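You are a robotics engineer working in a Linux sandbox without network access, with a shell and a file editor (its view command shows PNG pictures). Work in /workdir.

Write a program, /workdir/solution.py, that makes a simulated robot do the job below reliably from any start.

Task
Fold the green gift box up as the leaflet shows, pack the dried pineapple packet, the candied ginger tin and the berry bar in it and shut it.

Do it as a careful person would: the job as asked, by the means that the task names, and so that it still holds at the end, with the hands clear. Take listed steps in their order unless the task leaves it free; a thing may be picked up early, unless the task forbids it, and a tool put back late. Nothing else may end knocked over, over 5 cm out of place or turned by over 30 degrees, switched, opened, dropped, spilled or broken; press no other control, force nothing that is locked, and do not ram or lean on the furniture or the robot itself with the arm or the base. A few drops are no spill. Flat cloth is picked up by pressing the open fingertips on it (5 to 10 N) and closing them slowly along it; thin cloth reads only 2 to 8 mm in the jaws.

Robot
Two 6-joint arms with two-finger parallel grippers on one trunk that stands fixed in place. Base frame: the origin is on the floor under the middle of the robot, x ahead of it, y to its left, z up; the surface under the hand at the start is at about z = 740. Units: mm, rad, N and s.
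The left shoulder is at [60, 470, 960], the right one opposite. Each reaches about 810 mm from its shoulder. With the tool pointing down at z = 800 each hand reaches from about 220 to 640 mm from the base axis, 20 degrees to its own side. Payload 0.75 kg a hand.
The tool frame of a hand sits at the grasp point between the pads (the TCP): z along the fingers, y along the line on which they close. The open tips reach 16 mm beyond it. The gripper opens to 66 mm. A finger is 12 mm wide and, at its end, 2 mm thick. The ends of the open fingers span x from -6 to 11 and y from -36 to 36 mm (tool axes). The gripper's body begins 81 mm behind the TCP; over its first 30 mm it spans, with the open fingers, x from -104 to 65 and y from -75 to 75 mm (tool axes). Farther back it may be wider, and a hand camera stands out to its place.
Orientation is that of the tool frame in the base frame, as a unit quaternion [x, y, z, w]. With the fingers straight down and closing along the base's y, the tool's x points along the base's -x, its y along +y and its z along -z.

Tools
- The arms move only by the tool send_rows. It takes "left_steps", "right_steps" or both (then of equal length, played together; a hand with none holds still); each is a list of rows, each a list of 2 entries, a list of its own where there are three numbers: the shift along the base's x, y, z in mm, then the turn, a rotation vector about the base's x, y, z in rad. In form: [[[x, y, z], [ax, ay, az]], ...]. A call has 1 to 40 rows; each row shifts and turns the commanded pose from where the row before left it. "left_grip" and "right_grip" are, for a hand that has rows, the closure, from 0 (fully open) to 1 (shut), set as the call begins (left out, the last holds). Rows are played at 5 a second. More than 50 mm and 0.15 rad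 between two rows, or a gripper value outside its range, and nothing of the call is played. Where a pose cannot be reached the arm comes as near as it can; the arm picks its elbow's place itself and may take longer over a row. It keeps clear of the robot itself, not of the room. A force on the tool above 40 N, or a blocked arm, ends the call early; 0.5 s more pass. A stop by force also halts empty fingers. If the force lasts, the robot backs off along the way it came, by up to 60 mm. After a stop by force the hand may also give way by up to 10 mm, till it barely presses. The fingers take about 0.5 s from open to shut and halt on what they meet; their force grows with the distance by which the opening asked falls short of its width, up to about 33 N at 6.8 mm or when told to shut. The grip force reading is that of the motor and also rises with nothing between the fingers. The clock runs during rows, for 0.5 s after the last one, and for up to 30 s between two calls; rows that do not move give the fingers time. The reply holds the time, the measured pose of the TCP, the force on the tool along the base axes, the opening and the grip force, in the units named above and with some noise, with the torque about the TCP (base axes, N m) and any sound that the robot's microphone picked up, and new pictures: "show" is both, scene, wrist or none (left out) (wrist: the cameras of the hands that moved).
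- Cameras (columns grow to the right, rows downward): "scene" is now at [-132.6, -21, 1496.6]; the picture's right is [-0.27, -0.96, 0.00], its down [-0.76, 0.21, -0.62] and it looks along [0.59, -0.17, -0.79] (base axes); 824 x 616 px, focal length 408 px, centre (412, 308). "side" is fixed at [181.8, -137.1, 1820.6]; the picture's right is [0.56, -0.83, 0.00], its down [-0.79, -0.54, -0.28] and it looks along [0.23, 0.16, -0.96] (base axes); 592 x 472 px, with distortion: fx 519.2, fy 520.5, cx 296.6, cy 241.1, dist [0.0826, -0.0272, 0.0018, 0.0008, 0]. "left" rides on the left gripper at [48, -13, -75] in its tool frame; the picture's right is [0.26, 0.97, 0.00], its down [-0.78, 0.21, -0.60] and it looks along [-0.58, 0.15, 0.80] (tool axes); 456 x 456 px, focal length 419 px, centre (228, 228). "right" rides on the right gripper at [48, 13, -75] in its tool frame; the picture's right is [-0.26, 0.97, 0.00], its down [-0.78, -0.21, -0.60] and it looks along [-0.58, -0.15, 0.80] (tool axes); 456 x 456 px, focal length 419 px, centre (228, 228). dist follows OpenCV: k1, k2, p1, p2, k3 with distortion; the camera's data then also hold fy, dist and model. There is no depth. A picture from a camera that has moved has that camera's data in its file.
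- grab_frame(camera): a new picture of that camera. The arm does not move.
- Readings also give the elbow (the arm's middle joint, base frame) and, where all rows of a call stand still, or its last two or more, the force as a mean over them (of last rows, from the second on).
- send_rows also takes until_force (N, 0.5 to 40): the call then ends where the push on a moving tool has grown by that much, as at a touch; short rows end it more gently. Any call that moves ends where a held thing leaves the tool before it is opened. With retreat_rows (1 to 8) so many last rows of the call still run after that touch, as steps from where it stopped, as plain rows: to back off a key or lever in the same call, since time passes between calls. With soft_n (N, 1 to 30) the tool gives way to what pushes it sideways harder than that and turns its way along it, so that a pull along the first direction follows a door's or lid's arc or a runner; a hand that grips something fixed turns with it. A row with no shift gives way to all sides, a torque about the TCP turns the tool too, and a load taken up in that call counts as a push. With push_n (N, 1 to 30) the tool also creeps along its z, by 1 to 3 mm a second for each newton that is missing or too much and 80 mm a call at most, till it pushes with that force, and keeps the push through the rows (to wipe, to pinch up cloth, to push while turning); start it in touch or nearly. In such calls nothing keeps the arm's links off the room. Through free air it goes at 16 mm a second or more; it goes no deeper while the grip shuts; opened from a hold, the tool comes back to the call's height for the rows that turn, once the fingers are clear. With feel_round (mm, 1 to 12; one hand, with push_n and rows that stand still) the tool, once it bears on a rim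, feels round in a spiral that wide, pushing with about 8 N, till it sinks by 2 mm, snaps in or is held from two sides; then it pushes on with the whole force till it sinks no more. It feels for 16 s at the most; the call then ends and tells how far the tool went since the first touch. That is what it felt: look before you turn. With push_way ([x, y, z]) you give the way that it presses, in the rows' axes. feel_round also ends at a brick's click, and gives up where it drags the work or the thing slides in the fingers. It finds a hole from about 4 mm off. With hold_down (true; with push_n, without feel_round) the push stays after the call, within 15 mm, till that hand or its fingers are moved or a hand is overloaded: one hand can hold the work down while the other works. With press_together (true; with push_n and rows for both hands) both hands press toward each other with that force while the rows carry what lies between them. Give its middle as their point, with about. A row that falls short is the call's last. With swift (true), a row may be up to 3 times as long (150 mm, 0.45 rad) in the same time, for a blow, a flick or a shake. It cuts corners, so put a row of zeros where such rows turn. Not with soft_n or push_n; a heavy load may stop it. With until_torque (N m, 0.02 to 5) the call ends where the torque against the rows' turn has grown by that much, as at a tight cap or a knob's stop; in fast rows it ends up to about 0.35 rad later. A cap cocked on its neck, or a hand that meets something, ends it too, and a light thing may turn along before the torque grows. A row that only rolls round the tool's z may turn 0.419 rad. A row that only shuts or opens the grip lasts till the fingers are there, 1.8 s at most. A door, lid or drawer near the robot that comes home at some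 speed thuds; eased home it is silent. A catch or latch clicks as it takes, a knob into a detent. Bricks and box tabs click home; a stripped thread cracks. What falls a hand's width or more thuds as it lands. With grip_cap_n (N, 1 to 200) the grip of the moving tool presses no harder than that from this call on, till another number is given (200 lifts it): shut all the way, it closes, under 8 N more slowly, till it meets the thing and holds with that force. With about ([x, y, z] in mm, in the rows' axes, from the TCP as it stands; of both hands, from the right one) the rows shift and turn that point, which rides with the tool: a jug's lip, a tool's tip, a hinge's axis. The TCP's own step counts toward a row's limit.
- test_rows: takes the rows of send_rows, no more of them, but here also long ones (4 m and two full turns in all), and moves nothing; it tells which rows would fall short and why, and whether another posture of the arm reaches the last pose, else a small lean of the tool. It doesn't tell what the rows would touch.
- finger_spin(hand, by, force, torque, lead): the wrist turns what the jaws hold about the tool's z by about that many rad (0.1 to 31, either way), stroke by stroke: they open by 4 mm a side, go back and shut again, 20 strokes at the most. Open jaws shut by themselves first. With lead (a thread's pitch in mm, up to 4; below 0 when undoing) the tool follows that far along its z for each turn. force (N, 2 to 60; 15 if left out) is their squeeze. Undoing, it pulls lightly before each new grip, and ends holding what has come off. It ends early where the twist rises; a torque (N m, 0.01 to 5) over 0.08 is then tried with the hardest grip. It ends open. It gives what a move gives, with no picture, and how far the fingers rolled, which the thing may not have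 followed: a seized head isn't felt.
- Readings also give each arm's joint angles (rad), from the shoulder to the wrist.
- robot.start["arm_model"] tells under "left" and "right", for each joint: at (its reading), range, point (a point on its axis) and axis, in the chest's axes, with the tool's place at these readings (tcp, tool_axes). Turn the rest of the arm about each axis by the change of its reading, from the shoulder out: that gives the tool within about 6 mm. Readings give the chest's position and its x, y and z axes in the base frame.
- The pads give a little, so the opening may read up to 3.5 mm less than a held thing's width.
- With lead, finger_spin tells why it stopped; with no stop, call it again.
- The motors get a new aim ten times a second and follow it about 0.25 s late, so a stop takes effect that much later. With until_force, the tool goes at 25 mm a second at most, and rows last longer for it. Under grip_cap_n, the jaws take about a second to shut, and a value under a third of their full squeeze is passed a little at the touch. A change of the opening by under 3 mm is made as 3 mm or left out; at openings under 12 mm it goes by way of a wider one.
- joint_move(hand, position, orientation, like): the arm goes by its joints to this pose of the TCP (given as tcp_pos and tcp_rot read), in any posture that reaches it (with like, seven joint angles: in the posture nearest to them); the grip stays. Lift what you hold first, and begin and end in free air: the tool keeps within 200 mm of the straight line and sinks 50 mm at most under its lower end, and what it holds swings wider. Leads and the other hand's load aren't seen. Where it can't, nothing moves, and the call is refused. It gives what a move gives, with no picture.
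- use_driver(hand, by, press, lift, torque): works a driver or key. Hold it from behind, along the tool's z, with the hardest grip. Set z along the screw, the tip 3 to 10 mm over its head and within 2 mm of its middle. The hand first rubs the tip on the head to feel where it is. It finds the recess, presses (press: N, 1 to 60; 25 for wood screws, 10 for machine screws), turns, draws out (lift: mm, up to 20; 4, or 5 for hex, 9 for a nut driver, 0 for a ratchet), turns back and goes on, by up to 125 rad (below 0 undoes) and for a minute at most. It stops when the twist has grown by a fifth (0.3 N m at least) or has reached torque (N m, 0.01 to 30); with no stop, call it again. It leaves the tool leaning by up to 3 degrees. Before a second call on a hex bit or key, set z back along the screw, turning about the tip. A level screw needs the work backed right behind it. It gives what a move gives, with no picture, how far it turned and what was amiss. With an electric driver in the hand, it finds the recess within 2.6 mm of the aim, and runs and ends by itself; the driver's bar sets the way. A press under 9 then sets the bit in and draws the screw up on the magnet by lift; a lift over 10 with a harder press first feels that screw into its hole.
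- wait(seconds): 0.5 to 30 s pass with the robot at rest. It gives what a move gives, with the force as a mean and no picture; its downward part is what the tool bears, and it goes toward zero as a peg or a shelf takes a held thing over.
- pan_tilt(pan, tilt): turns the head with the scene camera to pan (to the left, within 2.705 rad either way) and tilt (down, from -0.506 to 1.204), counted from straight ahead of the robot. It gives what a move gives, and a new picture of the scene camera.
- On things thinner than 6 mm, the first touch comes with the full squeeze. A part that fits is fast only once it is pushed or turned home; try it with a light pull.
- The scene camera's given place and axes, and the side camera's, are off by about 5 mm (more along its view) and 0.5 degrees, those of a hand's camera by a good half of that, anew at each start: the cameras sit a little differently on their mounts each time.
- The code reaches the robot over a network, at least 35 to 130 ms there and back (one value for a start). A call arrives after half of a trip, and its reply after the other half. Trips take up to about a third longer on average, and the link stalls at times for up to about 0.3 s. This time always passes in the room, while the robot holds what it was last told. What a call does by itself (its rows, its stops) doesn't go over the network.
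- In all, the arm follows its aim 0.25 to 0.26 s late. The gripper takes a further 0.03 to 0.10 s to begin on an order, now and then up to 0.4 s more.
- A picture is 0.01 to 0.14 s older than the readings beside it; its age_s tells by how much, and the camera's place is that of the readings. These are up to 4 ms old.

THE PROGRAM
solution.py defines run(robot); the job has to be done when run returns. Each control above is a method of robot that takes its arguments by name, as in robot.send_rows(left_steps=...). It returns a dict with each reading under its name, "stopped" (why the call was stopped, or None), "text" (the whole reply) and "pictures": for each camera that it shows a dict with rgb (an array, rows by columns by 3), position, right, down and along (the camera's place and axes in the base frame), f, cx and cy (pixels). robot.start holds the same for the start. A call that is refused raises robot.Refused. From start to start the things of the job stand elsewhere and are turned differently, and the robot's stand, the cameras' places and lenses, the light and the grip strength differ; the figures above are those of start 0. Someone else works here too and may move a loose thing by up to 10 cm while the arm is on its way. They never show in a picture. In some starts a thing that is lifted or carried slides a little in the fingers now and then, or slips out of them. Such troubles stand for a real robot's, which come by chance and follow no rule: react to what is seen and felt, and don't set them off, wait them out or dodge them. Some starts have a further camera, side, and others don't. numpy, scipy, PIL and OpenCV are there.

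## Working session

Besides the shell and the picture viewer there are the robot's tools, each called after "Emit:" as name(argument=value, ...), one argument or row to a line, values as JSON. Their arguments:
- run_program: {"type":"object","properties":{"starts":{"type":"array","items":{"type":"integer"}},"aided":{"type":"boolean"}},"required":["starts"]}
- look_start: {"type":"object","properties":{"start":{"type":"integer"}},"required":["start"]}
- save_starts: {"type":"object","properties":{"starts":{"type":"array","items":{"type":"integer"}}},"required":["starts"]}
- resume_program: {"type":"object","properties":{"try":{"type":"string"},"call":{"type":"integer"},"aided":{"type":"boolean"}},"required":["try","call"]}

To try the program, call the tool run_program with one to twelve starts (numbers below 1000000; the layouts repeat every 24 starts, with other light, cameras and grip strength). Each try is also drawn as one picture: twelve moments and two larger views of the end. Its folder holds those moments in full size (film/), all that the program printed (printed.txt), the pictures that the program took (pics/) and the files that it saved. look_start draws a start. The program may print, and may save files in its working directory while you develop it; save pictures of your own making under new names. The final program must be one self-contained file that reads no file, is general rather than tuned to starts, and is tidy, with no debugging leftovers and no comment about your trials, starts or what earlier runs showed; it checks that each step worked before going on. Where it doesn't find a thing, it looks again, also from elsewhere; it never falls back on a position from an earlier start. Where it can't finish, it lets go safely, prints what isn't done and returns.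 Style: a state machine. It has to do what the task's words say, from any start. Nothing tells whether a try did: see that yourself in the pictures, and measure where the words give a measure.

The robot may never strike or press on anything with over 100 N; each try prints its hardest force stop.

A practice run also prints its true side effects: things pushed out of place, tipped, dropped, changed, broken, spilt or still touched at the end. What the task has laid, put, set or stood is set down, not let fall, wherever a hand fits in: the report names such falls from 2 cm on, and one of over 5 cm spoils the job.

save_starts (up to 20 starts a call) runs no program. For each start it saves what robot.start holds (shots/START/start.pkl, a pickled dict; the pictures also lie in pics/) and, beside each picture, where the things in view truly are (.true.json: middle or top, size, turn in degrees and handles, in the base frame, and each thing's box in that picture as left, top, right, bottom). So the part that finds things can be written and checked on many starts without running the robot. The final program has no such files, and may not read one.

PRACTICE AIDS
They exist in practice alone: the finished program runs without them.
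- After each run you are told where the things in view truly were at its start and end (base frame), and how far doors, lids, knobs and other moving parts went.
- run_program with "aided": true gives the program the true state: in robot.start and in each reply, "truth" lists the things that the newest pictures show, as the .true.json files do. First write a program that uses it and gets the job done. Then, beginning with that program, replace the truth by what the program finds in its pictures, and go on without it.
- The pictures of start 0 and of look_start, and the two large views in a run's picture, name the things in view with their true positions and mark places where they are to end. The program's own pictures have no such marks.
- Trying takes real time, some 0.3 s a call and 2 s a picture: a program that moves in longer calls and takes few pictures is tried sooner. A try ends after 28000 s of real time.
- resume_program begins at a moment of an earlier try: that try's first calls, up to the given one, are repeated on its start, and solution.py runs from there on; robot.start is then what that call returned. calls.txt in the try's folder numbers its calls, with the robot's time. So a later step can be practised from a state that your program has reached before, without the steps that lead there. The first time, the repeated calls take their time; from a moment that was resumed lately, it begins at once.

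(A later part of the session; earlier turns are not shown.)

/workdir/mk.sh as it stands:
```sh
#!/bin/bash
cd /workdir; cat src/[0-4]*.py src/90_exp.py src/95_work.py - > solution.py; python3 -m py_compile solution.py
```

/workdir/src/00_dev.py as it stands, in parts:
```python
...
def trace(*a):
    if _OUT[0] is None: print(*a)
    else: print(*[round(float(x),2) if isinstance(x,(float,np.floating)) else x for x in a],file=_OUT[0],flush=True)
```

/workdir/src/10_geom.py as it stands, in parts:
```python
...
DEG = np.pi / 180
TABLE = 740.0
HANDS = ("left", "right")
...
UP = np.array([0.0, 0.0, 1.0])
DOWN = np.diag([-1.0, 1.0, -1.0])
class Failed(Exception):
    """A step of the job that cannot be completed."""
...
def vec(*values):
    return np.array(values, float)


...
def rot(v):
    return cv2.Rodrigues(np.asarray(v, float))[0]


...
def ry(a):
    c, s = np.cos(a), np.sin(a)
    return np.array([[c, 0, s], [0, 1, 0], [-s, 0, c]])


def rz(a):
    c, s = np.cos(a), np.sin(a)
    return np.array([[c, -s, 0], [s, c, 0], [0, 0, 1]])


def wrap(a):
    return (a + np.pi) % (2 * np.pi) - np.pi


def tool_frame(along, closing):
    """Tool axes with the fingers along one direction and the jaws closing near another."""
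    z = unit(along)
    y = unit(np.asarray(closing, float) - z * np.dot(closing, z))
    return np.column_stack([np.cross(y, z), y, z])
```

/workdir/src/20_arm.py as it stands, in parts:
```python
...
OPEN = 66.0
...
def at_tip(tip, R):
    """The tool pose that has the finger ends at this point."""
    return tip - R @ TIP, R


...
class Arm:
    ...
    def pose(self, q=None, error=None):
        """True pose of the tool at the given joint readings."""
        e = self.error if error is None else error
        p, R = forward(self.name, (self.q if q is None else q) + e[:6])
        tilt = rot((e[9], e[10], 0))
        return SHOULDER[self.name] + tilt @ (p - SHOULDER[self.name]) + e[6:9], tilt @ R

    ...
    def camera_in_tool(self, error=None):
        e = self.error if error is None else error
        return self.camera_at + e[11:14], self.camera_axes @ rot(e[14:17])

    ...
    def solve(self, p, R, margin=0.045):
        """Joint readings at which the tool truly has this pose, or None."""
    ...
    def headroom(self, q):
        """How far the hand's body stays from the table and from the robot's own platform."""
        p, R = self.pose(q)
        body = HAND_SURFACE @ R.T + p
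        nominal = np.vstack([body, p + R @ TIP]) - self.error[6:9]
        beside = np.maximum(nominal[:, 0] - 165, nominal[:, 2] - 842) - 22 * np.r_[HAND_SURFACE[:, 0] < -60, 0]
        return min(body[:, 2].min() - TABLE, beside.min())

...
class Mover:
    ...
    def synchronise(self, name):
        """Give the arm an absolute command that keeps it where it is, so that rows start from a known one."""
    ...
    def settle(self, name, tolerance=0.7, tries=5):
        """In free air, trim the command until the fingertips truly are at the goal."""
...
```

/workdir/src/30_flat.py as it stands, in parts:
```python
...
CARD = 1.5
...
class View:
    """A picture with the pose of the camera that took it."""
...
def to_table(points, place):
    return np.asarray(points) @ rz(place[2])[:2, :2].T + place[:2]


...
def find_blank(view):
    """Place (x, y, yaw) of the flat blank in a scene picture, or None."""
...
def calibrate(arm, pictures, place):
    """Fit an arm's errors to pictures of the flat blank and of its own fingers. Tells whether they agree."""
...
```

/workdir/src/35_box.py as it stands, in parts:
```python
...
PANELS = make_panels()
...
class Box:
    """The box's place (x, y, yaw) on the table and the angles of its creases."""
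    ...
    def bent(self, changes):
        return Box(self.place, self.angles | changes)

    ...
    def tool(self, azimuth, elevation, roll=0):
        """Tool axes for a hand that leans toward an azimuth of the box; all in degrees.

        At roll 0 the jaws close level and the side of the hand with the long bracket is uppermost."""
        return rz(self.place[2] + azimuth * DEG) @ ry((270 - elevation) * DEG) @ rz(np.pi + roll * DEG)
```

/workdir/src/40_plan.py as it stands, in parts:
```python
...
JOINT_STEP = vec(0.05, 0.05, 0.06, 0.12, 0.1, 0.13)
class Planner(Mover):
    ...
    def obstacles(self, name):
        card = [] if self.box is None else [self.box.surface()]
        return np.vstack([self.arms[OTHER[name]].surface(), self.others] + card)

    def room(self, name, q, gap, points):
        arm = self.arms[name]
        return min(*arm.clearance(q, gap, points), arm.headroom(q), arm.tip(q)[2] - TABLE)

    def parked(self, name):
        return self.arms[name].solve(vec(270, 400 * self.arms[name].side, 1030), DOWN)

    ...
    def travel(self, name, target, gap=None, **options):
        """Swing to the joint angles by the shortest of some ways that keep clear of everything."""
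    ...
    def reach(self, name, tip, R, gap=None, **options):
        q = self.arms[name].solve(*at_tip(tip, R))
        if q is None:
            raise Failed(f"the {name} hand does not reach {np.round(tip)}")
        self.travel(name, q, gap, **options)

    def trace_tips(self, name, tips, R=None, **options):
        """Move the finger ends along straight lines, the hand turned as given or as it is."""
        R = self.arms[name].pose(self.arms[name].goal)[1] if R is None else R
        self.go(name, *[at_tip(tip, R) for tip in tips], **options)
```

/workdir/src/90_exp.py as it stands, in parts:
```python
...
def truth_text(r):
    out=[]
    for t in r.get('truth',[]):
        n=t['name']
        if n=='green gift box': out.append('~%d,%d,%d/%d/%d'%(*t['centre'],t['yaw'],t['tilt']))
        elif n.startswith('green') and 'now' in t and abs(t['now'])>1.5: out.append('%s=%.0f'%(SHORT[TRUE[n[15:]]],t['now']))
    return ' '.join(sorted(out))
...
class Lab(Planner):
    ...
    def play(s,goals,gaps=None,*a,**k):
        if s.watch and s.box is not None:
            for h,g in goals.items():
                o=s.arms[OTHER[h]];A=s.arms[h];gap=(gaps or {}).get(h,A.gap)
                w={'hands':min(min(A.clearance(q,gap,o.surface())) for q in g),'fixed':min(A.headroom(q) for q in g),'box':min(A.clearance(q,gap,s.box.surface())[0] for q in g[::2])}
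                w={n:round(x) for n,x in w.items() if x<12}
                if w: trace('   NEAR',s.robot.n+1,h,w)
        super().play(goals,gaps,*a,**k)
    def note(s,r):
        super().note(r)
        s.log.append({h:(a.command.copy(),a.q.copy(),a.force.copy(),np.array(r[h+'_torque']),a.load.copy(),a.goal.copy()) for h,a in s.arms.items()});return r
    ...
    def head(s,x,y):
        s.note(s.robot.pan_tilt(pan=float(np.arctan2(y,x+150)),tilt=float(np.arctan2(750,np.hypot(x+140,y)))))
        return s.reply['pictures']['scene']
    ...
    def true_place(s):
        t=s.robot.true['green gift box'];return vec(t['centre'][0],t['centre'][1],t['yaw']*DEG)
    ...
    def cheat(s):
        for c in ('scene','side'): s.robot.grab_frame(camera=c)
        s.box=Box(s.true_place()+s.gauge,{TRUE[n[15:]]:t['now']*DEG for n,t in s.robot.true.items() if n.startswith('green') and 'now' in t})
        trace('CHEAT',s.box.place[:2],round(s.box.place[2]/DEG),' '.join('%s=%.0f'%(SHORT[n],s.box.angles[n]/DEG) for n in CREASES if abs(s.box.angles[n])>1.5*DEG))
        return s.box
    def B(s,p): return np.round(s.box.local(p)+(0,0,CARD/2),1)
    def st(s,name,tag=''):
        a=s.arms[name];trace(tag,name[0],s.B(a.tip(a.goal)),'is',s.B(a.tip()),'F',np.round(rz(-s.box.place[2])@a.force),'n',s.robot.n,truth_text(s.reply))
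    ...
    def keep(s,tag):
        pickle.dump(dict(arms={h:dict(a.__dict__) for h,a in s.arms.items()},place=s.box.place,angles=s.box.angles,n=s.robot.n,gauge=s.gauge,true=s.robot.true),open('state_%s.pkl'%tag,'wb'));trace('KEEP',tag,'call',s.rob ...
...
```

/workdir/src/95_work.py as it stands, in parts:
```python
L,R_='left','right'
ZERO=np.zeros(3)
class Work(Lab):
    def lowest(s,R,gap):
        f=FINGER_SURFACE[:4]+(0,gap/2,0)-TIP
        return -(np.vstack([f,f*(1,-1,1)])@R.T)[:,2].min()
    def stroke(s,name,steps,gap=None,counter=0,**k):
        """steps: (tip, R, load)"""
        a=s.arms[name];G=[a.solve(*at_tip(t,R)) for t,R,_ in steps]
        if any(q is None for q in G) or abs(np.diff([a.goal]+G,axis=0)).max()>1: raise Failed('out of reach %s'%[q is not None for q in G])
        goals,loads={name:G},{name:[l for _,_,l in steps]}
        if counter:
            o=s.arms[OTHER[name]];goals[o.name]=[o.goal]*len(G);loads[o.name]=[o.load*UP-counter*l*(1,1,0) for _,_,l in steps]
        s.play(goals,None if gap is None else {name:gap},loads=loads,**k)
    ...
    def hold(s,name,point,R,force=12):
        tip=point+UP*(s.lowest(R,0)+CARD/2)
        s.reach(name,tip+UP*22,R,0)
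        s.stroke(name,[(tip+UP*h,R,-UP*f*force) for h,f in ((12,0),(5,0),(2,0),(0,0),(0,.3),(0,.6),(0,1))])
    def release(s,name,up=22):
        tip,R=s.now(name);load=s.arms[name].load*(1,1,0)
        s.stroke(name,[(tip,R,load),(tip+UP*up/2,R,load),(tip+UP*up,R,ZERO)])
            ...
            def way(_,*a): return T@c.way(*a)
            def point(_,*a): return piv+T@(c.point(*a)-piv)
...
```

View /workdir/v/b.png

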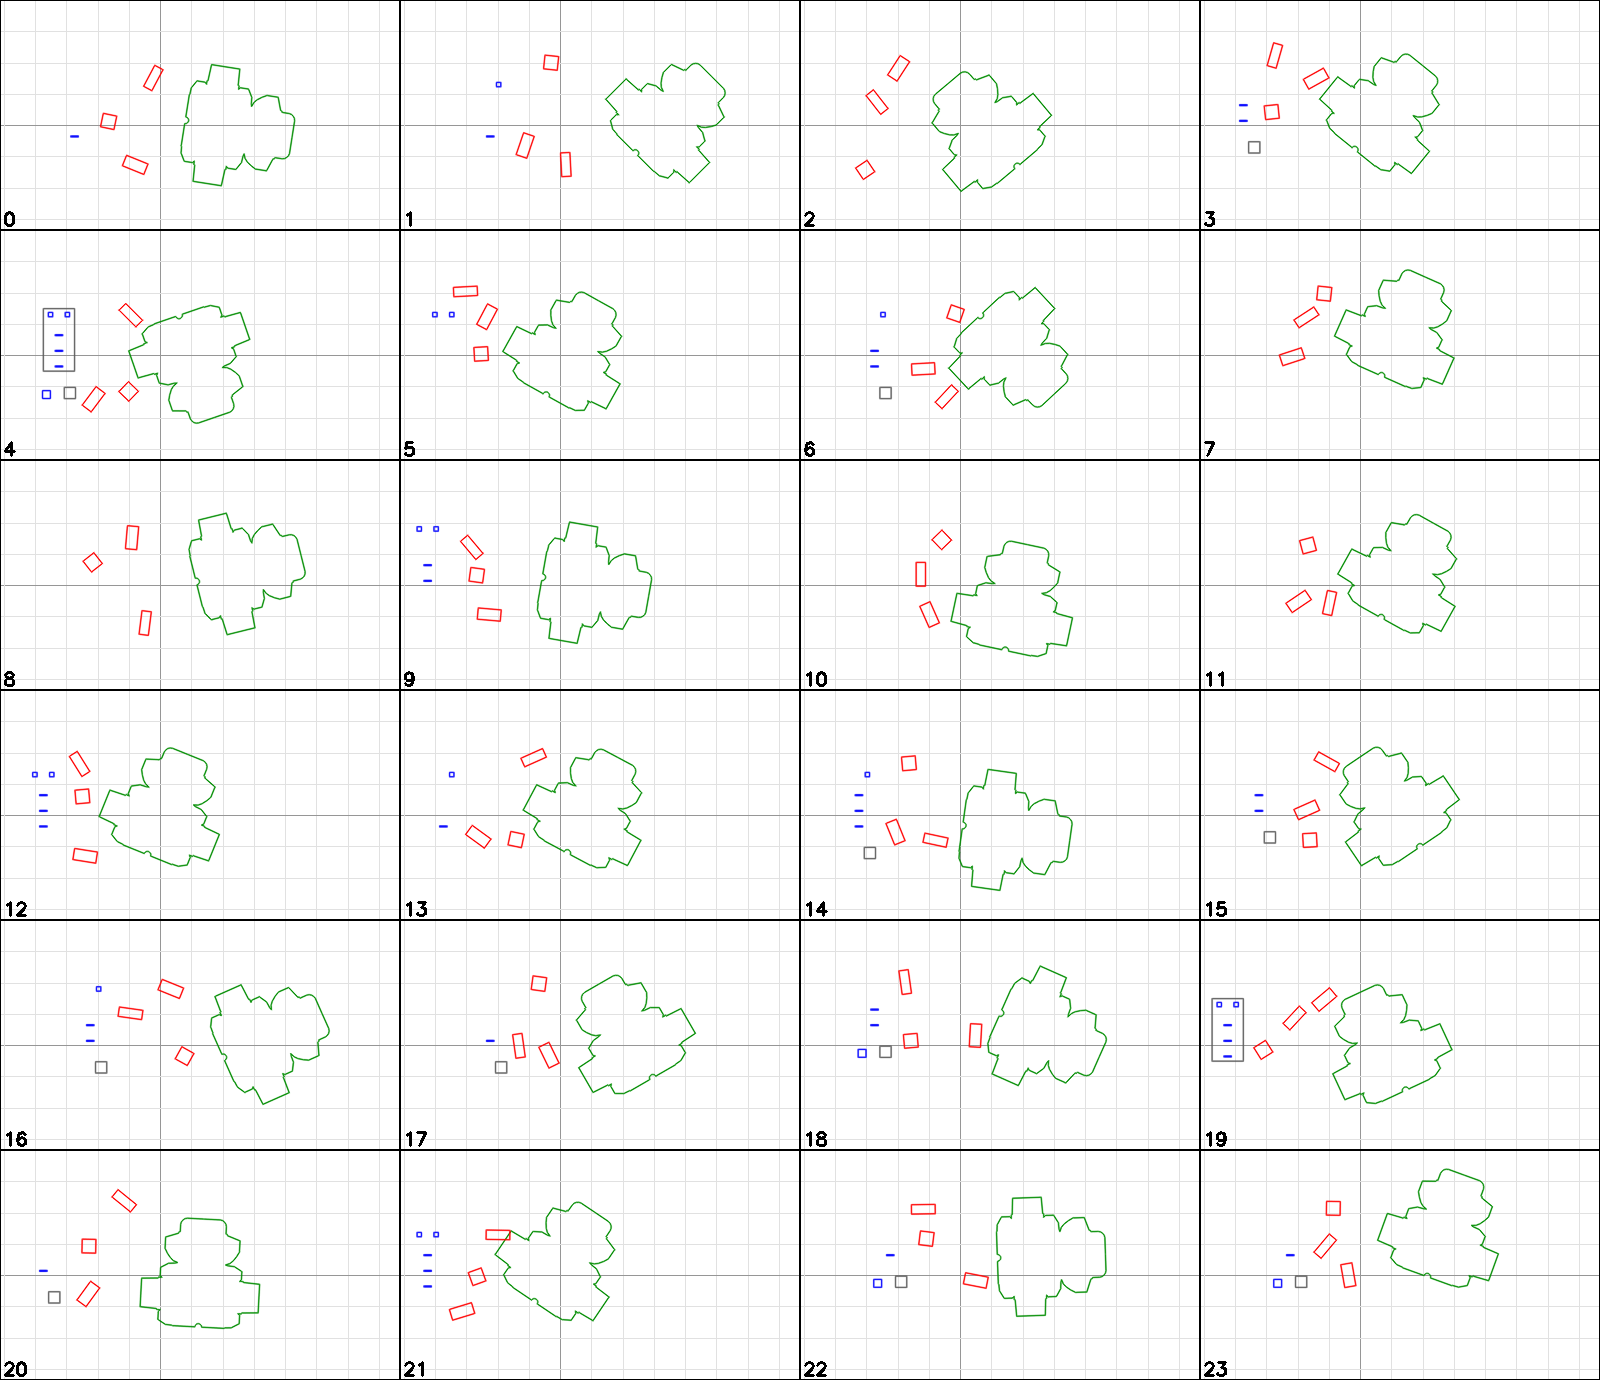

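View /workdir/shots/12/pics/000_scene.png

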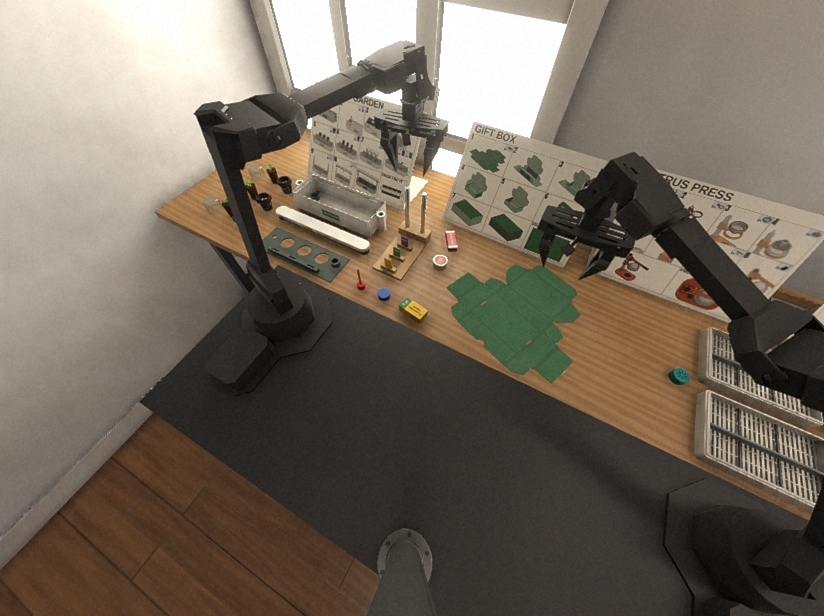

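```bash
cd /workdir; cp -r src src_old; ./mk.sh <<'E'
def view_candidates(arm, targets, distances, count, rng):
    at, axes = arm.camera_in_tool(); out=[]
    for _ in range(40*count):
        R = rot(np.r_[rng.normal(0, .35, 2) + vec(-.25*arm.side, 0), 0]) @ rz(rng.uniform(-1.6, 1.6)) @ DOWN
        target = targets[rng.integers(len(targets))]
        p = target - (R @ axes)[:, 2] * rng.uniform(*distances) - R @ at
        if (R @ axes)[2, 2] < -.55 and 230 < p[0] < 540:
            q = arm.solve(p, R, .12)
            if q is not None and abs(q[5])<2.4 and abs(q[3])<1.4: out.append((q, target, p))
            if len(out) == count: break
    return out
def information(arm,q,target):
    pts=target+np.array([(70,70,0),(-70,70,0),(70,-70,0),(-70,-70,0)])
    def pix(e):
        p,R=arm.pose(q,e);at,axes=arm.camera_in_tool(e);l=(pts-p-R@at)@(R@axes);return (l[:,:2]/l[:,2:]*419).ravel()
    p0=pix(arm.error);J=np.array([(pix(arm.error+.01*d)-p0)/.01 for d in np.diag(arm.ERROR_SIZE)]);return J@J.T
def grab(s,name,tag):
    p=s.reply['pictures'][name];s.shots.append(dict(tag=tag,cam=name,pic=p,true=dict(s.robot.true)));return p
def calib(s,name,place):
    a=s.arms[name];rng=np.random.default_rng(1);tg=np.c_[to_table(rng.uniform(-1,1,(30,2))*(90,60)+(0,30),place),np.full(30,TABLE)]
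    pts=s.obstacles(name);mid=to_table((0,50),place)
    C=[(q,information(a,q,t)) for q,t,p in view_candidates(a,tg,(230,560),300,rng) if p[2]>(880 if np.linalg.norm(p[:2]-mid)<170 and p[1]<60 else 985) and s.room(name,q,OPEN,pts)>50]
    H=np.eye(17);chosen=[]
    for _ in range(8):
        k=int(np.argmax([np.linalg.slogdet(H+c[1])[1] for c in C]));H=H+C[k][1];chosen.append(C.pop(k)[0])
    pics=[]
    while chosen:
        q=chosen.pop(int(np.argmin([abs((q-a.goal)/JOINT_STEP).max() for q in chosen])))
        s.travel(name,q,OPEN,rest=2,show='wrist');pics.append(grab(s,name,'cal'))
    e0=a.error.copy();ok=calibrate(a,pics,place);q=a.solve(vec(400,0,780),DOWN@ry(0.)) 
    trace('cands',len(C),ok,'tip change',None if q is None else a.pose(q)[0]-a.pose(q,e0)[0])
def look_from(s,name,target,eye):
    a=s.arms[name];at,axes=a.camera_in_tool();best=None;pts=s.obstacles(name)
    for r in np.arange(0,360,15)*DEG:
        R=tool_frame(target-eye,(1,0.01,0))@rz(r)@axes.T;q=a.solve(eye-R@at,R,.1)
        if q is not None and s.room(name,q,OPEN,pts)>25:
            c=np.linalg.norm((q-s.parked(name))/JOINT_STEP)
            if best is None or c<best[0]: best=c,q
    if best is None: trace('no view',name,eye);return
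    s.travel(name,best[1],OPEN,rest=2,show='wrist');return grab(s,name,'view')
def drag1(s,name,place,N=12):
    a=s.arms[name];b=s.box;turn=wrap(place[2]-b.place[2]);m0=b.point(0,45);m1=Box(place).point(0,45)
    n=2+int(max(np.linalg.norm(m1-m0)/8,abs(turn)/.06))
    boxes=[Box(np.r_[(m0+(m1-m0)*t)[:2]-rz(b.place[2]+turn*t)[:2,:2]@(0,45),b.place[2]+turn*t]) for t in np.linspace(0,1,n)]
    best=None
    for pt in [(0,45)]+[(r*np.cos(t),45+r*np.sin(t)) for r in (25,45) for t in np.arange(8)*np.pi/4]:
        for az in range(0,360,30):
            P=[(x.point(*pt)+UP*CARD/2,x.tool(az,90)) for x in boxes];Q=[a.solve(*at_tip(*p),.15) for p in P]
            if any(q is None for q in Q) or abs(np.diff(Q,axis=0)).max()>.5 or min(a.headroom(q) for q in Q[::4])<15: continue
            c=np.hypot(pt[0],pt[1]-45)/20+abs(np.array(Q)[:,5]).max()+8*max(0,.75-np.array(Q)[:,2].min())
            if best is None or c<best[0]: best=c,P,Q,pt
    if best is None: raise Failed('no drag')
    _,P,Q,pt=best;tip,R=P[0]
    s.reach(name,tip+UP*22,R,OPEN);s.settle(name)
    s.stroke(name,[(tip+UP*h,R,-UP*f*8) for h,f in ((12,0),(5,0),(2,0),(0,0),(0,.5),(0,1))]);s.st(name,'drag down')
    d=(P[-1][0]-tip);way=d/max(np.linalg.norm(d),30)
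    k=.5*N*min(1,np.linalg.norm(d)/(np.linalg.norm(d)+33*abs(turn)))**.5
    s.play({name:Q},loads={name:[-UP*8+way*k*min(1,(i+1)/3) for i in range(len(Q))]},rest=2,push_n=N,push_way=[0,0,-1])
    trace('drag miss',a.tip()-P[-1][0],'of',d,turn/DEG,'F',a.force,truth_text(s.reply))
    tip,R=a.tip(),a.pose()[1];s.stroke(name,[(tip,R,-UP*6),(tip,R,-UP*3),(tip+UP*8,R,ZERO),(tip+UP*35,R,ZERO)]);s.synchronise(name)
def scoop34(s,name,panel,x,y,R,P=10,upto=90,gap=30,before=3):
        a=s.arms[name];b=s.box.bent({panel:0});out=PANELS[panel][2];inward=-b.way(*out,0,panel)
        side=R[:,1]*np.sign(R[:,1]@inward)*gap/2;edge=b.point(x,y,0,panel)
        tip=np.r_[(edge-inward*before+side)[:2],TABLE+s.lowest(R,gap)]
        def say(t): trace('  ',t,'finger',s.B(a.tip()-side),'F',np.round(rz(-b.place[2])@a.force),truth_text(s.reply))
        s.reach(name,tip+UP*22,R,gap);s.trace_tips(name,[tip+UP*3]);s.settle(name)
        s.stroke(name,[(tip,R,-UP*f) for f in (0,2,4)],rest=1);say('down')
        tip[2]=a.tip()[2];tip=tip+inward*before
        steps=[(tip,R,-(4+3*t)*UP+inward*P*t) for t in np.linspace(0,1,5)]+[(tip,R,-f*UP+inward*P) for f in (5,3,1.5)]
        off=tip-edge
        for t in [0,3,7,12,18]+list(range(26,upto+1,8)):
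            c=b.bent({panel:t*DEG});steps.append((c.point(x,y,0,panel)+off,R,inward*np.interp(t,(12,30,60),(P,5,2))+min(t/10,1)*2.5*c.way(0,0,1,panel)))
        s.stroke(name,steps);say('lift')
        s.stroke(name,[(steps[-1][0]+UP*5,R,ZERO),(steps[-1][0]+UP*20-inward*15,R,ZERO)]);say('off')
def scene(s,tag):
    s.note(s.robot.grab_frame(camera='scene')) if 0 else None
    r=s.robot.grab_frame(camera='scene');p=r['pictures']['scene'];s.shots.append(dict(tag=tag,cam='scene',pic=p,true=dict(s.robot.true)));return p
def exp(s):
    s.watch=False
    s.others=np.array([(x,y,920.) for x in range(480,700,15) for y in range(150,500,15)])
    for h in HANDS: s.synchronise(h);s.travel(h,s.parked(h))
    s.head(430,-50);place=find_blank(View(grab(s,'scene','first')));trace('place',place,truth_text(s.reply));s.gauge=place-s.true_place();s.box=Box(place)
    for h in HANDS: calib(s,h,place);s.travel(h,s.parked(h))
    place=find_blank(View(scene(s,'second')));s.box=Box(place)
    for eye,t in (((300,150,1130),(380,130)),((500,130,1130),(520,130)),((420,330,1130),(480,140)),((380,-20,1100),(500,200)),((480,300,1130),(540,260))):
        look_from(s,L,vec(*t,TABLE),vec(*eye))
    s.travel(L,s.parked(L));s.keep('cal');pickle.dump(dict(shots=s.shots,gauge=s.gauge,arms={h:dict(a.__dict__) for h,a in s.arms.items()}),open('survey.pkl','wb'));s.shots=[]
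    goal=vec(400,-85,-90*DEG)
    for k in range(3):
        if np.linalg.norm(s.box.place[:2]-goal[:2])<12 and abs(wrap(s.box.place[2]-goal[2]))<3*DEG: break
        drag1(s,R_,goal);s.travel(R_,s.parked(R_));place=find_blank(View(scene(s,'drag')));trace('place',place[:2],place[2]/DEG,'gauge',place-s.true_place()-s.gauge);s.box=Box(place)
    s.keep('B')
    for k in range(3):
        b=s.box;s.hold(L,b.point(-45,150),b.tool(-150,50,-90),14);s.st(L,'hold')
        scoop34(s,R_,'right wing',119.2,160,b.tool(0,75,90),P=8);s.release(L);b=s.cheat()
        if b.angles['right wing']>12*DEG: break
E
grep -n "def setup" -A3 src/90_exp.py | head -3
```

```text
61:    def setup(s):
62-        for h in HANDS: s.park(h); s.synchronise(h)
63-        place=find_blank(View(s.head(400,-100)));trace('place',place,truth_text(s.reply));s.gauge=place-s.true_place()
```

Emit:
run_program(
  starts=[0,1,4,7,19,22],
  aided=true,
)

```text
start 0: the program ran to its end; ended at 209 s after 65 calls; force stops 0; side effects: none; picture: runs/071_start0/film.png
truly, at the start (base frame, mm): green gift box middle [401.0, -179.0, 741.0], turned 171.0 degrees; dried pineapple packet middle [274.0, 81.0, 753.0], turned 158.0 degrees; green gift box inside top [400.0, -183.0, 742.0], turned 171.0 degrees; candied ginger tin middle [413.0, 166.0, 753.0], turned -12.0 degrees; berry bar middle [552.0, 23.0, 750.0], turned 62.0 degrees; green gift box back wall middle [388.0, -254.0, 741.0], turned to -0.0 degrees (shut 90.0, open 0.0); green gift box lid middle [376.0, -328.0, 741.0], turned to -0.0 degrees (shut 90.0, open 0.0); green gift box left back ear middle [493.0, -269.0, 741.0], turned to 0.0 degrees (shut 90.0, open 0.0); green gift box left lid wing middle [471.0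, -345.0, 741.0], turned to 0.0 degrees (shut 90.0, open 0.0); green gift box tuck flap middle [365.0, -398.0, 741.0], turned to -0.0 degrees (shut 90.0, open 0.0); green gift box left outer wall middle [510.0, -197.0, 741.0], turned to -0.0 degrees (shut 90.0, open 0.0); green gift box right lid wing middle [282.0, -314.0, 741.0], turned to 0.0 degrees (shut 90.0, open 0.0); green gift box right back ear middle [285.0, -235.0, 741.0], turned to 0.0 degrees (shut 90.0, open 0.0); green gift box left wall top middle [537.0, -201.0, 741.0], turned to -0.0 degrees (shut 90.0, open 0.0); chard marker middle [365.0, 275.0, 775.0], turned -90.0 degrees; green gift box left inner wall middle [564.0, -206.0, 741.0], turned to -0.0 degrees (shut 90.0, open 0.0)
truly, at the end (base frame, mm): green gift box middle [440.0, -35.0, 741.0], turned -159.0 degrees; dried pineapple packet middle [274.0, 81.0, 753.0], turned 158.0 degrees; green gift box inside top [442.0, -39.0, 742.0], turned -159.0 degrees; candied ginger tin middle [413.0, 166.0, 753.0], turned -12.0 degrees; berry bar middle [578.0, 108.0, 750.0], turned 62.0 degrees; level float middle [275.0, 315.0, 781.0], turned -90.0 degrees; chard marker middle [365.0, 275.0, 775.0], turned -90.0 degrees; filler cap middle [280.0, 240.0, 749.0], turned -90.0 degrees; kale marker middle [415.0, 275.0, 775.0], turned -90.0 degrees; garden deck middle [295.0, 550.0, 751.0], turned -90.0 degrees; vent cap middle [420.0, -525.0, 750.0], turned -90.0 degrees; grow lamp middle [400.0, 550.0, 754.0], turned -90.0 degrees; lamp post middle [531.0, 302.0, 835.0], turned -90.0 degrees; basil marker middle [465.0, 275.0, 775.0], turned -90.0 degrees; lamp post middle [531.0, 248.0, 835.0], turned -90.0 degrees; parts holder middle [450.0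, 275.0, 758.0], turned -90.0 degrees
truly, parts that move: green gift box back wall turns from 90 (shut) to 0 (open) degrees: -0 at the start, -0 to -0 on the way, 0 at the end; green gift box lid turns from 90 (shut) to 0 (open) degrees: -0 at the start, -0 to 0.1 on the way, -0 at the end; green gift box left back ear turns from 90 (shut) to 0 (open) degrees: 0 at the start, 0 to 0.4 on the way, 0.4 at the end; green gift box left lid wing turns from 90 (shut) to 0 (open) degrees: 0 at the start, 0 to 0.3 on the way, 0.3 at the end; green gift box tuck flap turns from 90 (shut) to 0 (open) degrees: -0 at the start, -0 to -0 on the way, -0 at the end; green gift box left outer wall turns from 90 (shut) to 0 (open) degrees: -0 at the start, -0 to 0.2 on the way, 0 at the end; green gift box right lid wing turns from 90 (shut) to 0 (open) degrees: 0 at the start, 0 to 0.5 on the way, 0.5 at the end; green gift box right back ear turns from 90 (shut) to 0 (open) degrees: 0 at the start, 0 to 0.8 on the way, 0.8 at the end

start 1: the program ran to its end; ended at 204 s after 67 calls; force stops 0; side effects: none; picture: runs/071_start1/film.png
truly, at the start (base frame, mm): green gift box middle [383.0, -311.0, 741.0], turned -135.0 degrees; dried pineapple packet middle [336.0, 113.0, 753.0], turned 71.0 degrees; green gift box inside top [386.0, -314.0, 742.0], turned -135.0 degrees; candied ginger tin middle [601.0, 30.0, 753.0], turned -96.0 degrees; berry bar middle [275.0, -17.0, 750.0], turned 93.0 degrees; green gift box back wall middle [437.0, -365.0, 741.0], turned to -0.0 degrees (shut 90.0, open 0.0); green gift box left back ear middle [510.0, -288.0, 741.0], turned to 0.0 degrees (shut 90.0, open 0.0); green gift box lid middle [490.0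, -417.0, 741.0], turned to -0.0 degrees (shut 90.0, open 0.0); green gift box left outer wall middle [461.0, -232.0, 741.0], turned to -0.0 degrees (shut 90.0, open 0.0); lamp post middle [531.0, 198.0, 835.0], turned -90.0 degrees; green gift box right back ear middle [362.0, -438.0, 741.0], turned to 0.0 degrees (shut 90.0, open 0.0); green gift box left lid wing middle [559.0, -350.0, 741.0], turned to 0.0 degrees (shut 90.0, open 0.0); chard marker middle [365.0, 225.0, 775.0], turned -90.0 degrees; green gift box left wall top middle [480.0, -213.0, 741.0], turned to 0.0 degrees (shut 90.0, open 0.0); green gift box front wall middle [329.0, -258.0, 741.0], turned to 0.0 degrees (shut 90.0, open 0.0); green gift box right outer wall middle [305.0, -390.0, 741.0], turned to -0.0 degrees (shut 90.0, open 0.0)
truly, at the end (base frame, mm): green gift box middle [414.0, -62.0, 741.0], turned -117.0 degrees; dried pineapple packet middle [336.0, 113.0, 753.0], turned 71.0 degrees; green gift box inside top [417.0, -64.0, 742.0], turned -117.0 degrees; candied ginger tin middle [601.0, 30.0, 753.0], turned -96.0 degrees; berry bar middle [273.0, -14.0, 750.0], turned 97.0 degrees; garden deck middle [295.0, 500.0, 751.0], turned -90.0 degrees; level float middle [275.0, 265.0, 781.0], turned -90.0 degrees; grow lamp middle [400.0, 500.0, 754.0], turned -90.0 degrees; chard marker middle [365.0, 225.0, 775.0], turned -90.0 degrees; kale marker middle [415.0, 225.0, 775.0], turned -90.0 degrees; filler cap middle [280.0, 190.0, 749.0], turned -90.0 degrees; green gift box right inner wall middle [339.0, -209.0, 741.0], turned to 0.0 degrees (shut 90.0, open 0.0); lamp post middle [531.0, 252.0, 835.0], turned -90.0 degrees; vent cap middle [420.0, -575.0, 750.0], turned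 -90.0 degrees; basil marker middle [465.0, 225.0, 775.0], turned -90.0 degrees; green gift box right wall top middle [351.0, -186.0, 741.0], turned to 0.1 degrees (shut 90.0, open 0.0)
truly, parts that move: green gift box back wall turns from 90 (shut) to 0 (open) degrees: -0 at the start, -0 to 0.1 on the way, -0 at the end; green gift box left back ear turns from 90 (shut) to 0 (open) degrees: 0 at the start, 0 to 0.4 on the way, 0.4 at the end; green gift box lid turns from 90 (shut) to 0 (open) degrees: -0 at the start, -0.1 to 0.1 on the way, 0 at the end; green gift box left outer wall turns from 90 (shut) to 0 (open) degrees: -0 at the start, -0 to 0.2 on the way, 0 at the end; green gift box right back ear turns from 90 (shut) to 0 (open) degrees: 0 at the start, 0 to 0.3 on the way, 0.3 at the end; green gift box left lid wing turns from 90 (shut) to 0 (open) degrees: 0 at the start, 0 to 0.3 on the way, 0.3 at the end; green gift box left wall top turns from 90 (shut) to 0 (open) degrees: 0 at the start, 0 to 0 on the way, 0 at the end; green gift box front wall turns from 90 (shut) to 0 (open) degrees: 0 at the start, 0 to 0.1 on the way, 0.1 at the end

start 4: the program ran to its end; ended at 226 s after 70 calls; force stops 0; side effects: none; picture: runs/071_start4/film.png
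truly, at the start (base frame, mm): green gift box middle [433.0, -92.0, 741.0], turned 109.0 degrees; dried pineapple packet middle [260.0, 214.0, 753.0], turned -127.0 degrees; green gift box inside top [429.0, -93.0, 742.0], turned 109.0 degrees; candied ginger tin middle [285.0, 102.0, 753.0], turned -44.0 degrees; berry bar middle [529.0, 95.0, 750.0], turned 135.0 degrees; lamp post middle [531.0, 298.0, 835.0], turned -90.0 degrees; lamp post middle [531.0, 352.0, 835.0], turned -90.0 degrees; basil marker middle [465.0, 325.0, 775.0], turned -90.0 degrees; kale marker middle [415.0, 325.0, 775.0], turned -90.0 degrees; chard marker middle [365.0, 325.0, 775.0], turned -90.0 degrees; parts holder middle [450.0, 325.0, 758.0], turned -90.0 degrees; filler cap middle [280.0, 290.0, 749.0], turned -90.0 degrees; level float middle [275.0, 365.0, 781.0], turned -90.0 degrees; green gift box back wall middle [360.0, -116.0, 741.0], turned to -0.0 degrees (shut 90.0, open 0.0); green gift box lid middle [290.0, -140.0, 741.0], turned to -0.0 degrees (shut 90.0, open 0.0); green gift box right inner wall middle [380.0, 65.0, 741.0], turned to -0.0 degrees (shut 90.0, open 0.0)
truly, at the end (base frame, mm): green gift box middle [498.0, -37.0, 741.0], turned 157.0 degrees; dried pineapple packet middle [260.0, 214.0, 753.0], turned -127.0 degrees; green gift box inside top [496.0, -41.0, 742.0], turned 157.0 degrees; candied ginger tin middle [285.0, 102.0, 753.0], turned -44.0 degrees; berry bar middle [557.0, 144.0, 750.0], turned 143.0 degrees; level float middle [275.0, 365.0, 781.0], turned -90.0 degrees; chard marker middle [365.0, 325.0, 775.0], turned -90.0 degrees; filler cap middle [280.0, 290.0, 749.0], turned -90.0 degrees; kale marker middle [415.0, 325.0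, 775.0], turned -90.0 degrees; vent cap middle [420.0, -475.0, 750.0], turned -90.0 degrees; lamp post middle [531.0, 352.0, 835.0], turned -90.0 degrees; basil marker middle [465.0, 325.0, 775.0], turned -90.0 degrees; garden deck middle [295.0, 600.0, 751.0], turned -90.0 degrees; lamp post middle [531.0, 298.0, 835.0], turned -90.0 degrees; green gift box tuck flap middle [411.0, -242.0, 741.0], turned to -0.0 degrees (shut 90.0, open 0.0); parts holder middle [450.0, 325.0, 758.0], turned -90.0 degrees
truly, parts that move: green gift box back wall turns from 90 (shut) to 0 (open) degrees: -0 at the start, -0.1 to 0.2 on the way, 0 at the end; green gift box lid turns from 90 (shut) to 0 (open) degrees: -0 at the start, -0 to 0.1 on the way, 0.1 at the end; green gift box right inner wall turns from 90 (shut) to 0 (open) degrees: -0 at the start, -0 to -0 on the way, -0 at the end; green gift box left lid wing turns from 90 (shut) to 0 (open) degrees: 0 at the start, 0 to 0.6 on the way, 0.6 at the end; green gift box left back ear turns from 90 (shut) to 0 (open) degrees: 0 at the start, 0 to 0.6 on the way, 0.6 at the end; green gift box right lid wing turns from 90 (shut) to 0 (open) degrees: 0 at the start, 0 to 0.3 on the way, 0.3 at the end; green gift box right wall top turns from 90 (shut) to 0 (open) degrees: -0 at the start, -0 to -0 on the way, -0 at the end; green gift box right back ear turns from 90 (shut) to 0 (open) degrees: 0 at the start, 0 to 0.4 on the way, 0.4 at the end

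start 7: the program ran to its end; ended at 191 s after 66 calls; force stops 0; side effects: none; picture: runs/071_start7/film.png
truly, at the start (base frame, mm): green gift box middle [427.0, -108.0, 741.0], turned -114.0 degrees; dried pineapple packet middle [396.0, 219.0, 753.0], turned -162.0 degrees; green gift box inside top [430.0, -109.0, 742.0], turned -114.0 degrees; candied ginger tin middle [598.0, 116.0, 753.0], turned -96.0 degrees; berry bar middle [522.0, 173.0, 750.0], turned -147.0 degrees; green gift box right front ear middle [316.0, -174.0, 741.0], turned to -0.0 degrees (shut 90.0, open 0.0); green gift box front wall middle [358.0, -77.0, 741.0], turned to 0.0 degrees (shut 90.0, open 0.0); green gift box right outer wall middle [382.0, -209.0, 741.0], turned to -0.0 degrees (shut 90.0, open 0.0); green gift box right wall top middle [371.0, -234.0, 741.0], turned to -0.0 degrees (shut 90.0, open 0.0); green gift box right inner wall middle [360.0, -258.0, 741.0], turned to -0.0 degrees (shut 90.0, open 0.0); green gift box right back ear middle [452.0, -234.0, 741.0], turned to 0.0 degrees (shut 90.0, open 0.0); green gift box back wall middle [496.0, -139.0, 741.0], turned to -0.0 degrees (shut 90.0, open 0.0); green gift box left front ear middle [401.0, 19.0, 741.0], turned to -0.0 degrees (shut 90.0, open 0.0); green gift box left outer wall middle [472.0, -6.0, 741.0], turned to -0.0 degrees (shut 90.0, open 0.0); green gift box left wall top middle [483.0, 19.0, 741.0], turned to -0.0 degrees (shut 90.0, open 0.0); green gift box right lid wing middle [527.0, -257.0, 741.0], turned to 0.0 degrees (shut 90.0, open 0.0)
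truly, at the end (base frame, mm): green gift box middle [409.0, -66.0, 741.0], turned -104.0 degrees; dried pineapple packet middle [396.0, 219.0, 753.0], turned -162.0 degrees; green gift box inside top [413.0, -67.0, 742.0], turned -104.0 degrees; candied ginger tin middle [598.0, 116.0, 753.0], turned -96.0 degrees; berry bar middle [522.0, 173.0, 750.0], turned -147.0 degrees; level float middle [275.0, 365.0, 781.0], turned -90.0 degrees; chard marker middle [365.0, 325.0, 775.0], turned -90.0 degrees; filler cap middle [280.0, 290.0, 749.0], turned -90.0 degrees; kale marker middle [415.0, 325.0, 775.0], turned -90.0 degrees; vent cap middle [420.0, -475.0, 750.0], turned -90.0 degrees; basil marker middle [465.0, 325.0, 775.0], turned -90.0 degrees; lamp post middle [531.0, 352.0, 835.0], turned -90.0 degrees; lamp post middle [531.0, 298.0, 835.0], turned -90.0 degrees; garden deck middle [295.0, 600.0, 751.0], turned -90.0 degrees; green gift box right inner wall middle [369.0, -226.0, 741.0], turned to -0.0 degrees (shut 90.0, open 0.0); parts holder middle [450.0, 325.0, 758.0], turned -90.0 degrees
truly, parts that move: green gift box right front ear turns from 90 (shut) to 0 (open) degrees: -0 at the start, -0 to -0 on the way, -0 at the end; green gift box front wall turns from 90 (shut) to 0 (open) degrees: 0 at the start, 0 to 0.1 on the way, 0.1 at the end; green gift box right outer wall turns from 90 (shut) to 0 (open) degrees: -0 at the start, -0 to 0.2 on the way, 0 at the end; green gift box right wall top turns from 90 (shut) to 0 (open) degrees: -0 at the start, -0 to -0 on the way, -0 at the end; green gift box right inner wall turns from 90 (shut) to 0 (open) degrees: -0 at the start, -0 to -0 on the way, -0 at the end; green gift box right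 back ear turns from 90 (shut) to 0 (open) degrees: 0 at the start, 0 to 0.3 on the way, 0.3 at the end; green gift box back wall turns from 90 (shut) to 0 (open) degrees: -0 at the start, -0 to -0 on the way, -0 at the end; green gift box left front ear turns from 90 (shut) to 0 (open) degrees: -0 at the start, -0 to -0 on the way, -0 at the end

start 19: the program ran to its end; ended at 203 s after 66 calls; force stops 0; side effects: giftbox lid is still touched; picture: runs/071_start19/film.png
truly, at the start (base frame, mm): green gift box middle [348.0, -102.0, 741.0], turned -65.0 degrees; dried pineapple packet middle [547.0, 116.0, 753.0], turned 40.0 degrees; green gift box inside top [352.0, -100.0, 742.0], turned -65.0 degrees; candied ginger tin middle [386.0, 311.0, 753.0], turned -148.0 degrees; berry bar middle [488.0, 211.0, 750.0], turned 47.0 degrees; lamp post middle [531.0, 398.0, 835.0], turned -90.0 degrees; lamp post middle [531.0, 452.0, 835.0], turned -90.0 degrees; basil marker middle [465.0, 425.0, 775.0], turned -90.0 degrees; kale marker middle [415.0, 425.0, 775.0], turned -90.0 degrees; chard marker middle [365.0, 425.0, 775.0], turned -90.0 degrees; parts holder middle [450.0, 425.0, 758.0], turned -90.0 degrees; green gift box left outer wall middle [301.0, -1.0, 741.0], turned to -0.0 degrees (shut 90.0, open 0.0); green gift box back wall middle [417.0, -70.0, 741.0], turned to -0.0 degrees (shut 90.0, open 0.0); green gift box left back ear middle [371.0, 25.0, 741.0], turned to 0.0 degrees (shut 90.0, open 0.0); green gift box left wall top middle [290.0, 24.0, 741.0], turned to -0.0 degrees (shut 90.0, open 0.0); green gift box front wall middle [280.0, -134.0, 741.0], turned to 0.0 degrees (shut 90.0, open 0.0)
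truly, at the end (base frame, mm): green gift box middle [402.0, -90.0, 741.0], turned -77.0 degrees; dried pineapple packet middle [547.0, 116.0, 753.0], turned 40.0 degrees; green gift box inside top [406.0, -89.0, 742.0], turned -77.0 degrees; candied ginger tin middle [386.0, 311.0, 753.0], turned -148.0 degrees; berry bar middle [488.0, 211.0, 750.0], turned 47.0 degrees; green gift box left lid wing middle [530.0, 37.0, 741.0], turned to 0.4 degrees (shut 90.0, open 0.0); green gift box lid middle [550.0, -57.0, 741.0], turned to 0.1 degrees (shut 90.0, open 0.0); green gift box left back ear middle [452.0, 29.0, 741.0], turned to 0.4 degrees (shut 90.0, open 0.0); green gift box back wall middle [477.0, -73.0, 741.0], turned to 0.0 degrees (shut 90.0, open 0.0); green gift box tuck flap middle [620.0, -41.0, 741.0], turned to 0.1 degrees (shut 90.0, open 0.0); green gift box right lid wing middle [573.0, -150.0, 741.0], turned to 0.0 degrees (shut 90.0, open 0.0); green gift box left outer wall middle [378.0, 18.0, 741.0], turned to 0.2 degrees (shut 90.0, open 0.0); green gift box left wall top middle [372.0, 45.0, 741.0], turned to -0.0 degrees (shut 90.0, open 0.0); green gift box right back ear middle [498.0, -176.0, 741.0], turned to 0.1 degrees (shut 90.0, open 0.0); green gift box left inner wall middle [366.0, 71.0, 741.0], turned to -0.0 degrees (shut 90.0, open 0.0); green gift box right outer wall middle [427.0, -198.0, 741.0], turned to 0.0 degrees (shut 90.0, open 0.0)
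truly, parts that move: green gift box left outer wall turns from 90 (shut) to 0 (open) degrees: -0 at the start, -0 to 0.2 on the way, 0.2 at the end; green gift box back wall turns from 90 (shut) to 0 (open) degrees: -0 at the start, -0 to 0.1 on the way, 0 at the end; green gift box left back ear turns from 90 (shut) to 0 (open) degrees: 0 at the start, 0 to 0.4 on the way, 0.4 at the end; green gift box left wall top turns from 90 (shut) to 0 (open) degrees: -0 at the start, -0 to -0 on the way, -0 at the end; green gift box front wall turns from 90 (shut) to 0 (open) degrees: 0 at the start, 0 to 0.3 on the way, 0.3 at the end; green gift box left front ear turns from 90 (shut) to 0 (open) degrees: -0 at the start, -0 to -0 on the way, -0 at the end; green gift box left inner wall turns from 90 (shut) to 0 (open) degrees: -0 at the start, -0 to -0 on the way, -0 at the end; green gift box right front ear turns from 90 (shut) to 0 (open) degrees: -0 at the start, -0 to 0.3 on the way, 0.3 at the end

start 22: the program ran to its end; ended at 199 s after 66 calls; force stops 0; side effects: none; picture: runs/071_start22/film.png
truly, at the start (base frame, mm): green gift box middle [460.0, -219.0, 741.0], turned -178.0 degrees; dried pineapple packet middle [384.0, -49.0, 753.0], turned -11.0 degrees; green gift box inside top [461.0, -223.0, 742.0], turned -178.0 degrees; candied ginger tin middle [518.0, 109.0, 753.0], turned -97.0 degrees; berry bar middle [612.0, 119.0, 750.0], turned -179.0 degrees; green gift box back wall middle [463.0, -295.0, 741.0], turned to -0.0 degrees (shut 90.0, open 0.0); filler cap middle [380.0, 190.0, 749.0], turned -90.0 degrees; green gift box lid middle [466.0, -369.0, 741.0], turned to -0.0 degrees (shut 90.0, open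 0.0); green gift box right back ear middle [358.0, -297.0, 741.0], turned to 0.0 degrees (shut 90.0, open 0.0); green gift box right lid wing middle [370.0, -374.0, 741.0], turned to 0.0 degrees (shut 90.0, open 0.0); chard marker middle [465.0, 225.0, 775.0], turned -90.0 degrees; green gift box left back ear middle [568.0, -289.0, 741.0], turned to 0.0 degrees (shut 90.0, open 0.0); green gift box left lid wing middle [561.0, -368.0, 741.0], turned to 0.0 degrees (shut 90.0, open 0.0); green gift box tuck flap middle [468.0, -441.0, 741.0], turned to -0.0 degrees (shut 90.0, open 0.0); green gift box right outer wall middle [350.0, -222.0, 741.0], turned to -0.0 degrees (shut 90.0, open 0.0); level float middle [375.0, 265.0, 781.0], turned -90.0 degrees
truly, at the end (base frame, mm): green gift box middle [427.0, -30.0, 741.0], turned -137.0 degrees; dried pineapple packet middle [334.0, 84.0, 753.0], turned -57.0 degrees; green gift box inside top [430.0, -33.0, 742.0], turned -137.0 degrees; candied ginger tin middle [514.0, 143.0, 753.0], turned -101.0 degrees; berry bar middle [612.0, 120.0, 750.0], turned -179.0 degrees; garden deck middle [395.0, 500.0, 751.0], turned -90.0 degrees; level float middle [375.0, 265.0, 781.0], turned -90.0 degrees; grow lamp middle [500.0, 500.0, 754.0], turned -90.0 degrees; filler cap middle [380.0, 190.0, 749.0], turned -90.0 degrees; chard marker middle [465.0, 225.0, 775.0], turned -90.0 degrees; green gift box right inner wall middle [307.0, -143.0, 741.0], turned to -0.0 degrees (shut 90.0, open 0.0); green gift box right lid wing middle [462.0, -207.0, 741.0], turned to 0.2 degrees (shut 90.0, open 0.0); green gift box right back ear middle [401.0, -157.0, 741.0], turned to 0.5 degrees (shut 90.0, open 0.0); green gift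 box right wall top middle [326.0, -125.0, 741.0], turned to -0.0 degrees (shut 90.0, open 0.0); kale marker middle [515.0, 225.0, 775.0], turned -90.0 degrees; green gift box right outer wall middle [346.0, -106.0, 741.0], turned to 0.0 degrees (shut 90.0, open 0.0)
truly, parts that move: green gift box back wall turns from 90 (shut) to 0 (open) degrees: -0 at the start, -0 to 0.1 on the way, 0 at the end; green gift box lid turns from 90 (shut) to 0 (open) degrees: -0 at the start, -0 to 0.1 on the way, 0 at the end; green gift box right back ear turns from 90 (shut) to 0 (open) degrees: 0 at the start, 0 to 0.5 on the way, 0.5 at the end; green gift box right lid wing turns from 90 (shut) to 0 (open) degrees: 0 at the start, 0 to 0.2 on the way, 0.2 at the end; green gift box left back ear turns from 90 (shut) to 0 (open) degrees: 0 at the start, 0 to 0.3 on the way, 0.3 at the end; green gift box left lid wing turns from 90 (shut) to 0 (open) degrees: 0 at the start, 0 to 0.1 on the way, 0.1 at the end; green gift box tuck flap turns from 90 (shut) to 0 (open) degrees: -0 at the start, -0 to -0 on the way, -0 at the end; green gift box right outer wall turns from 90 (shut) to 0 (open) degrees: -0 at the start, -0 to 0.4 on the way, 0 at the end
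```

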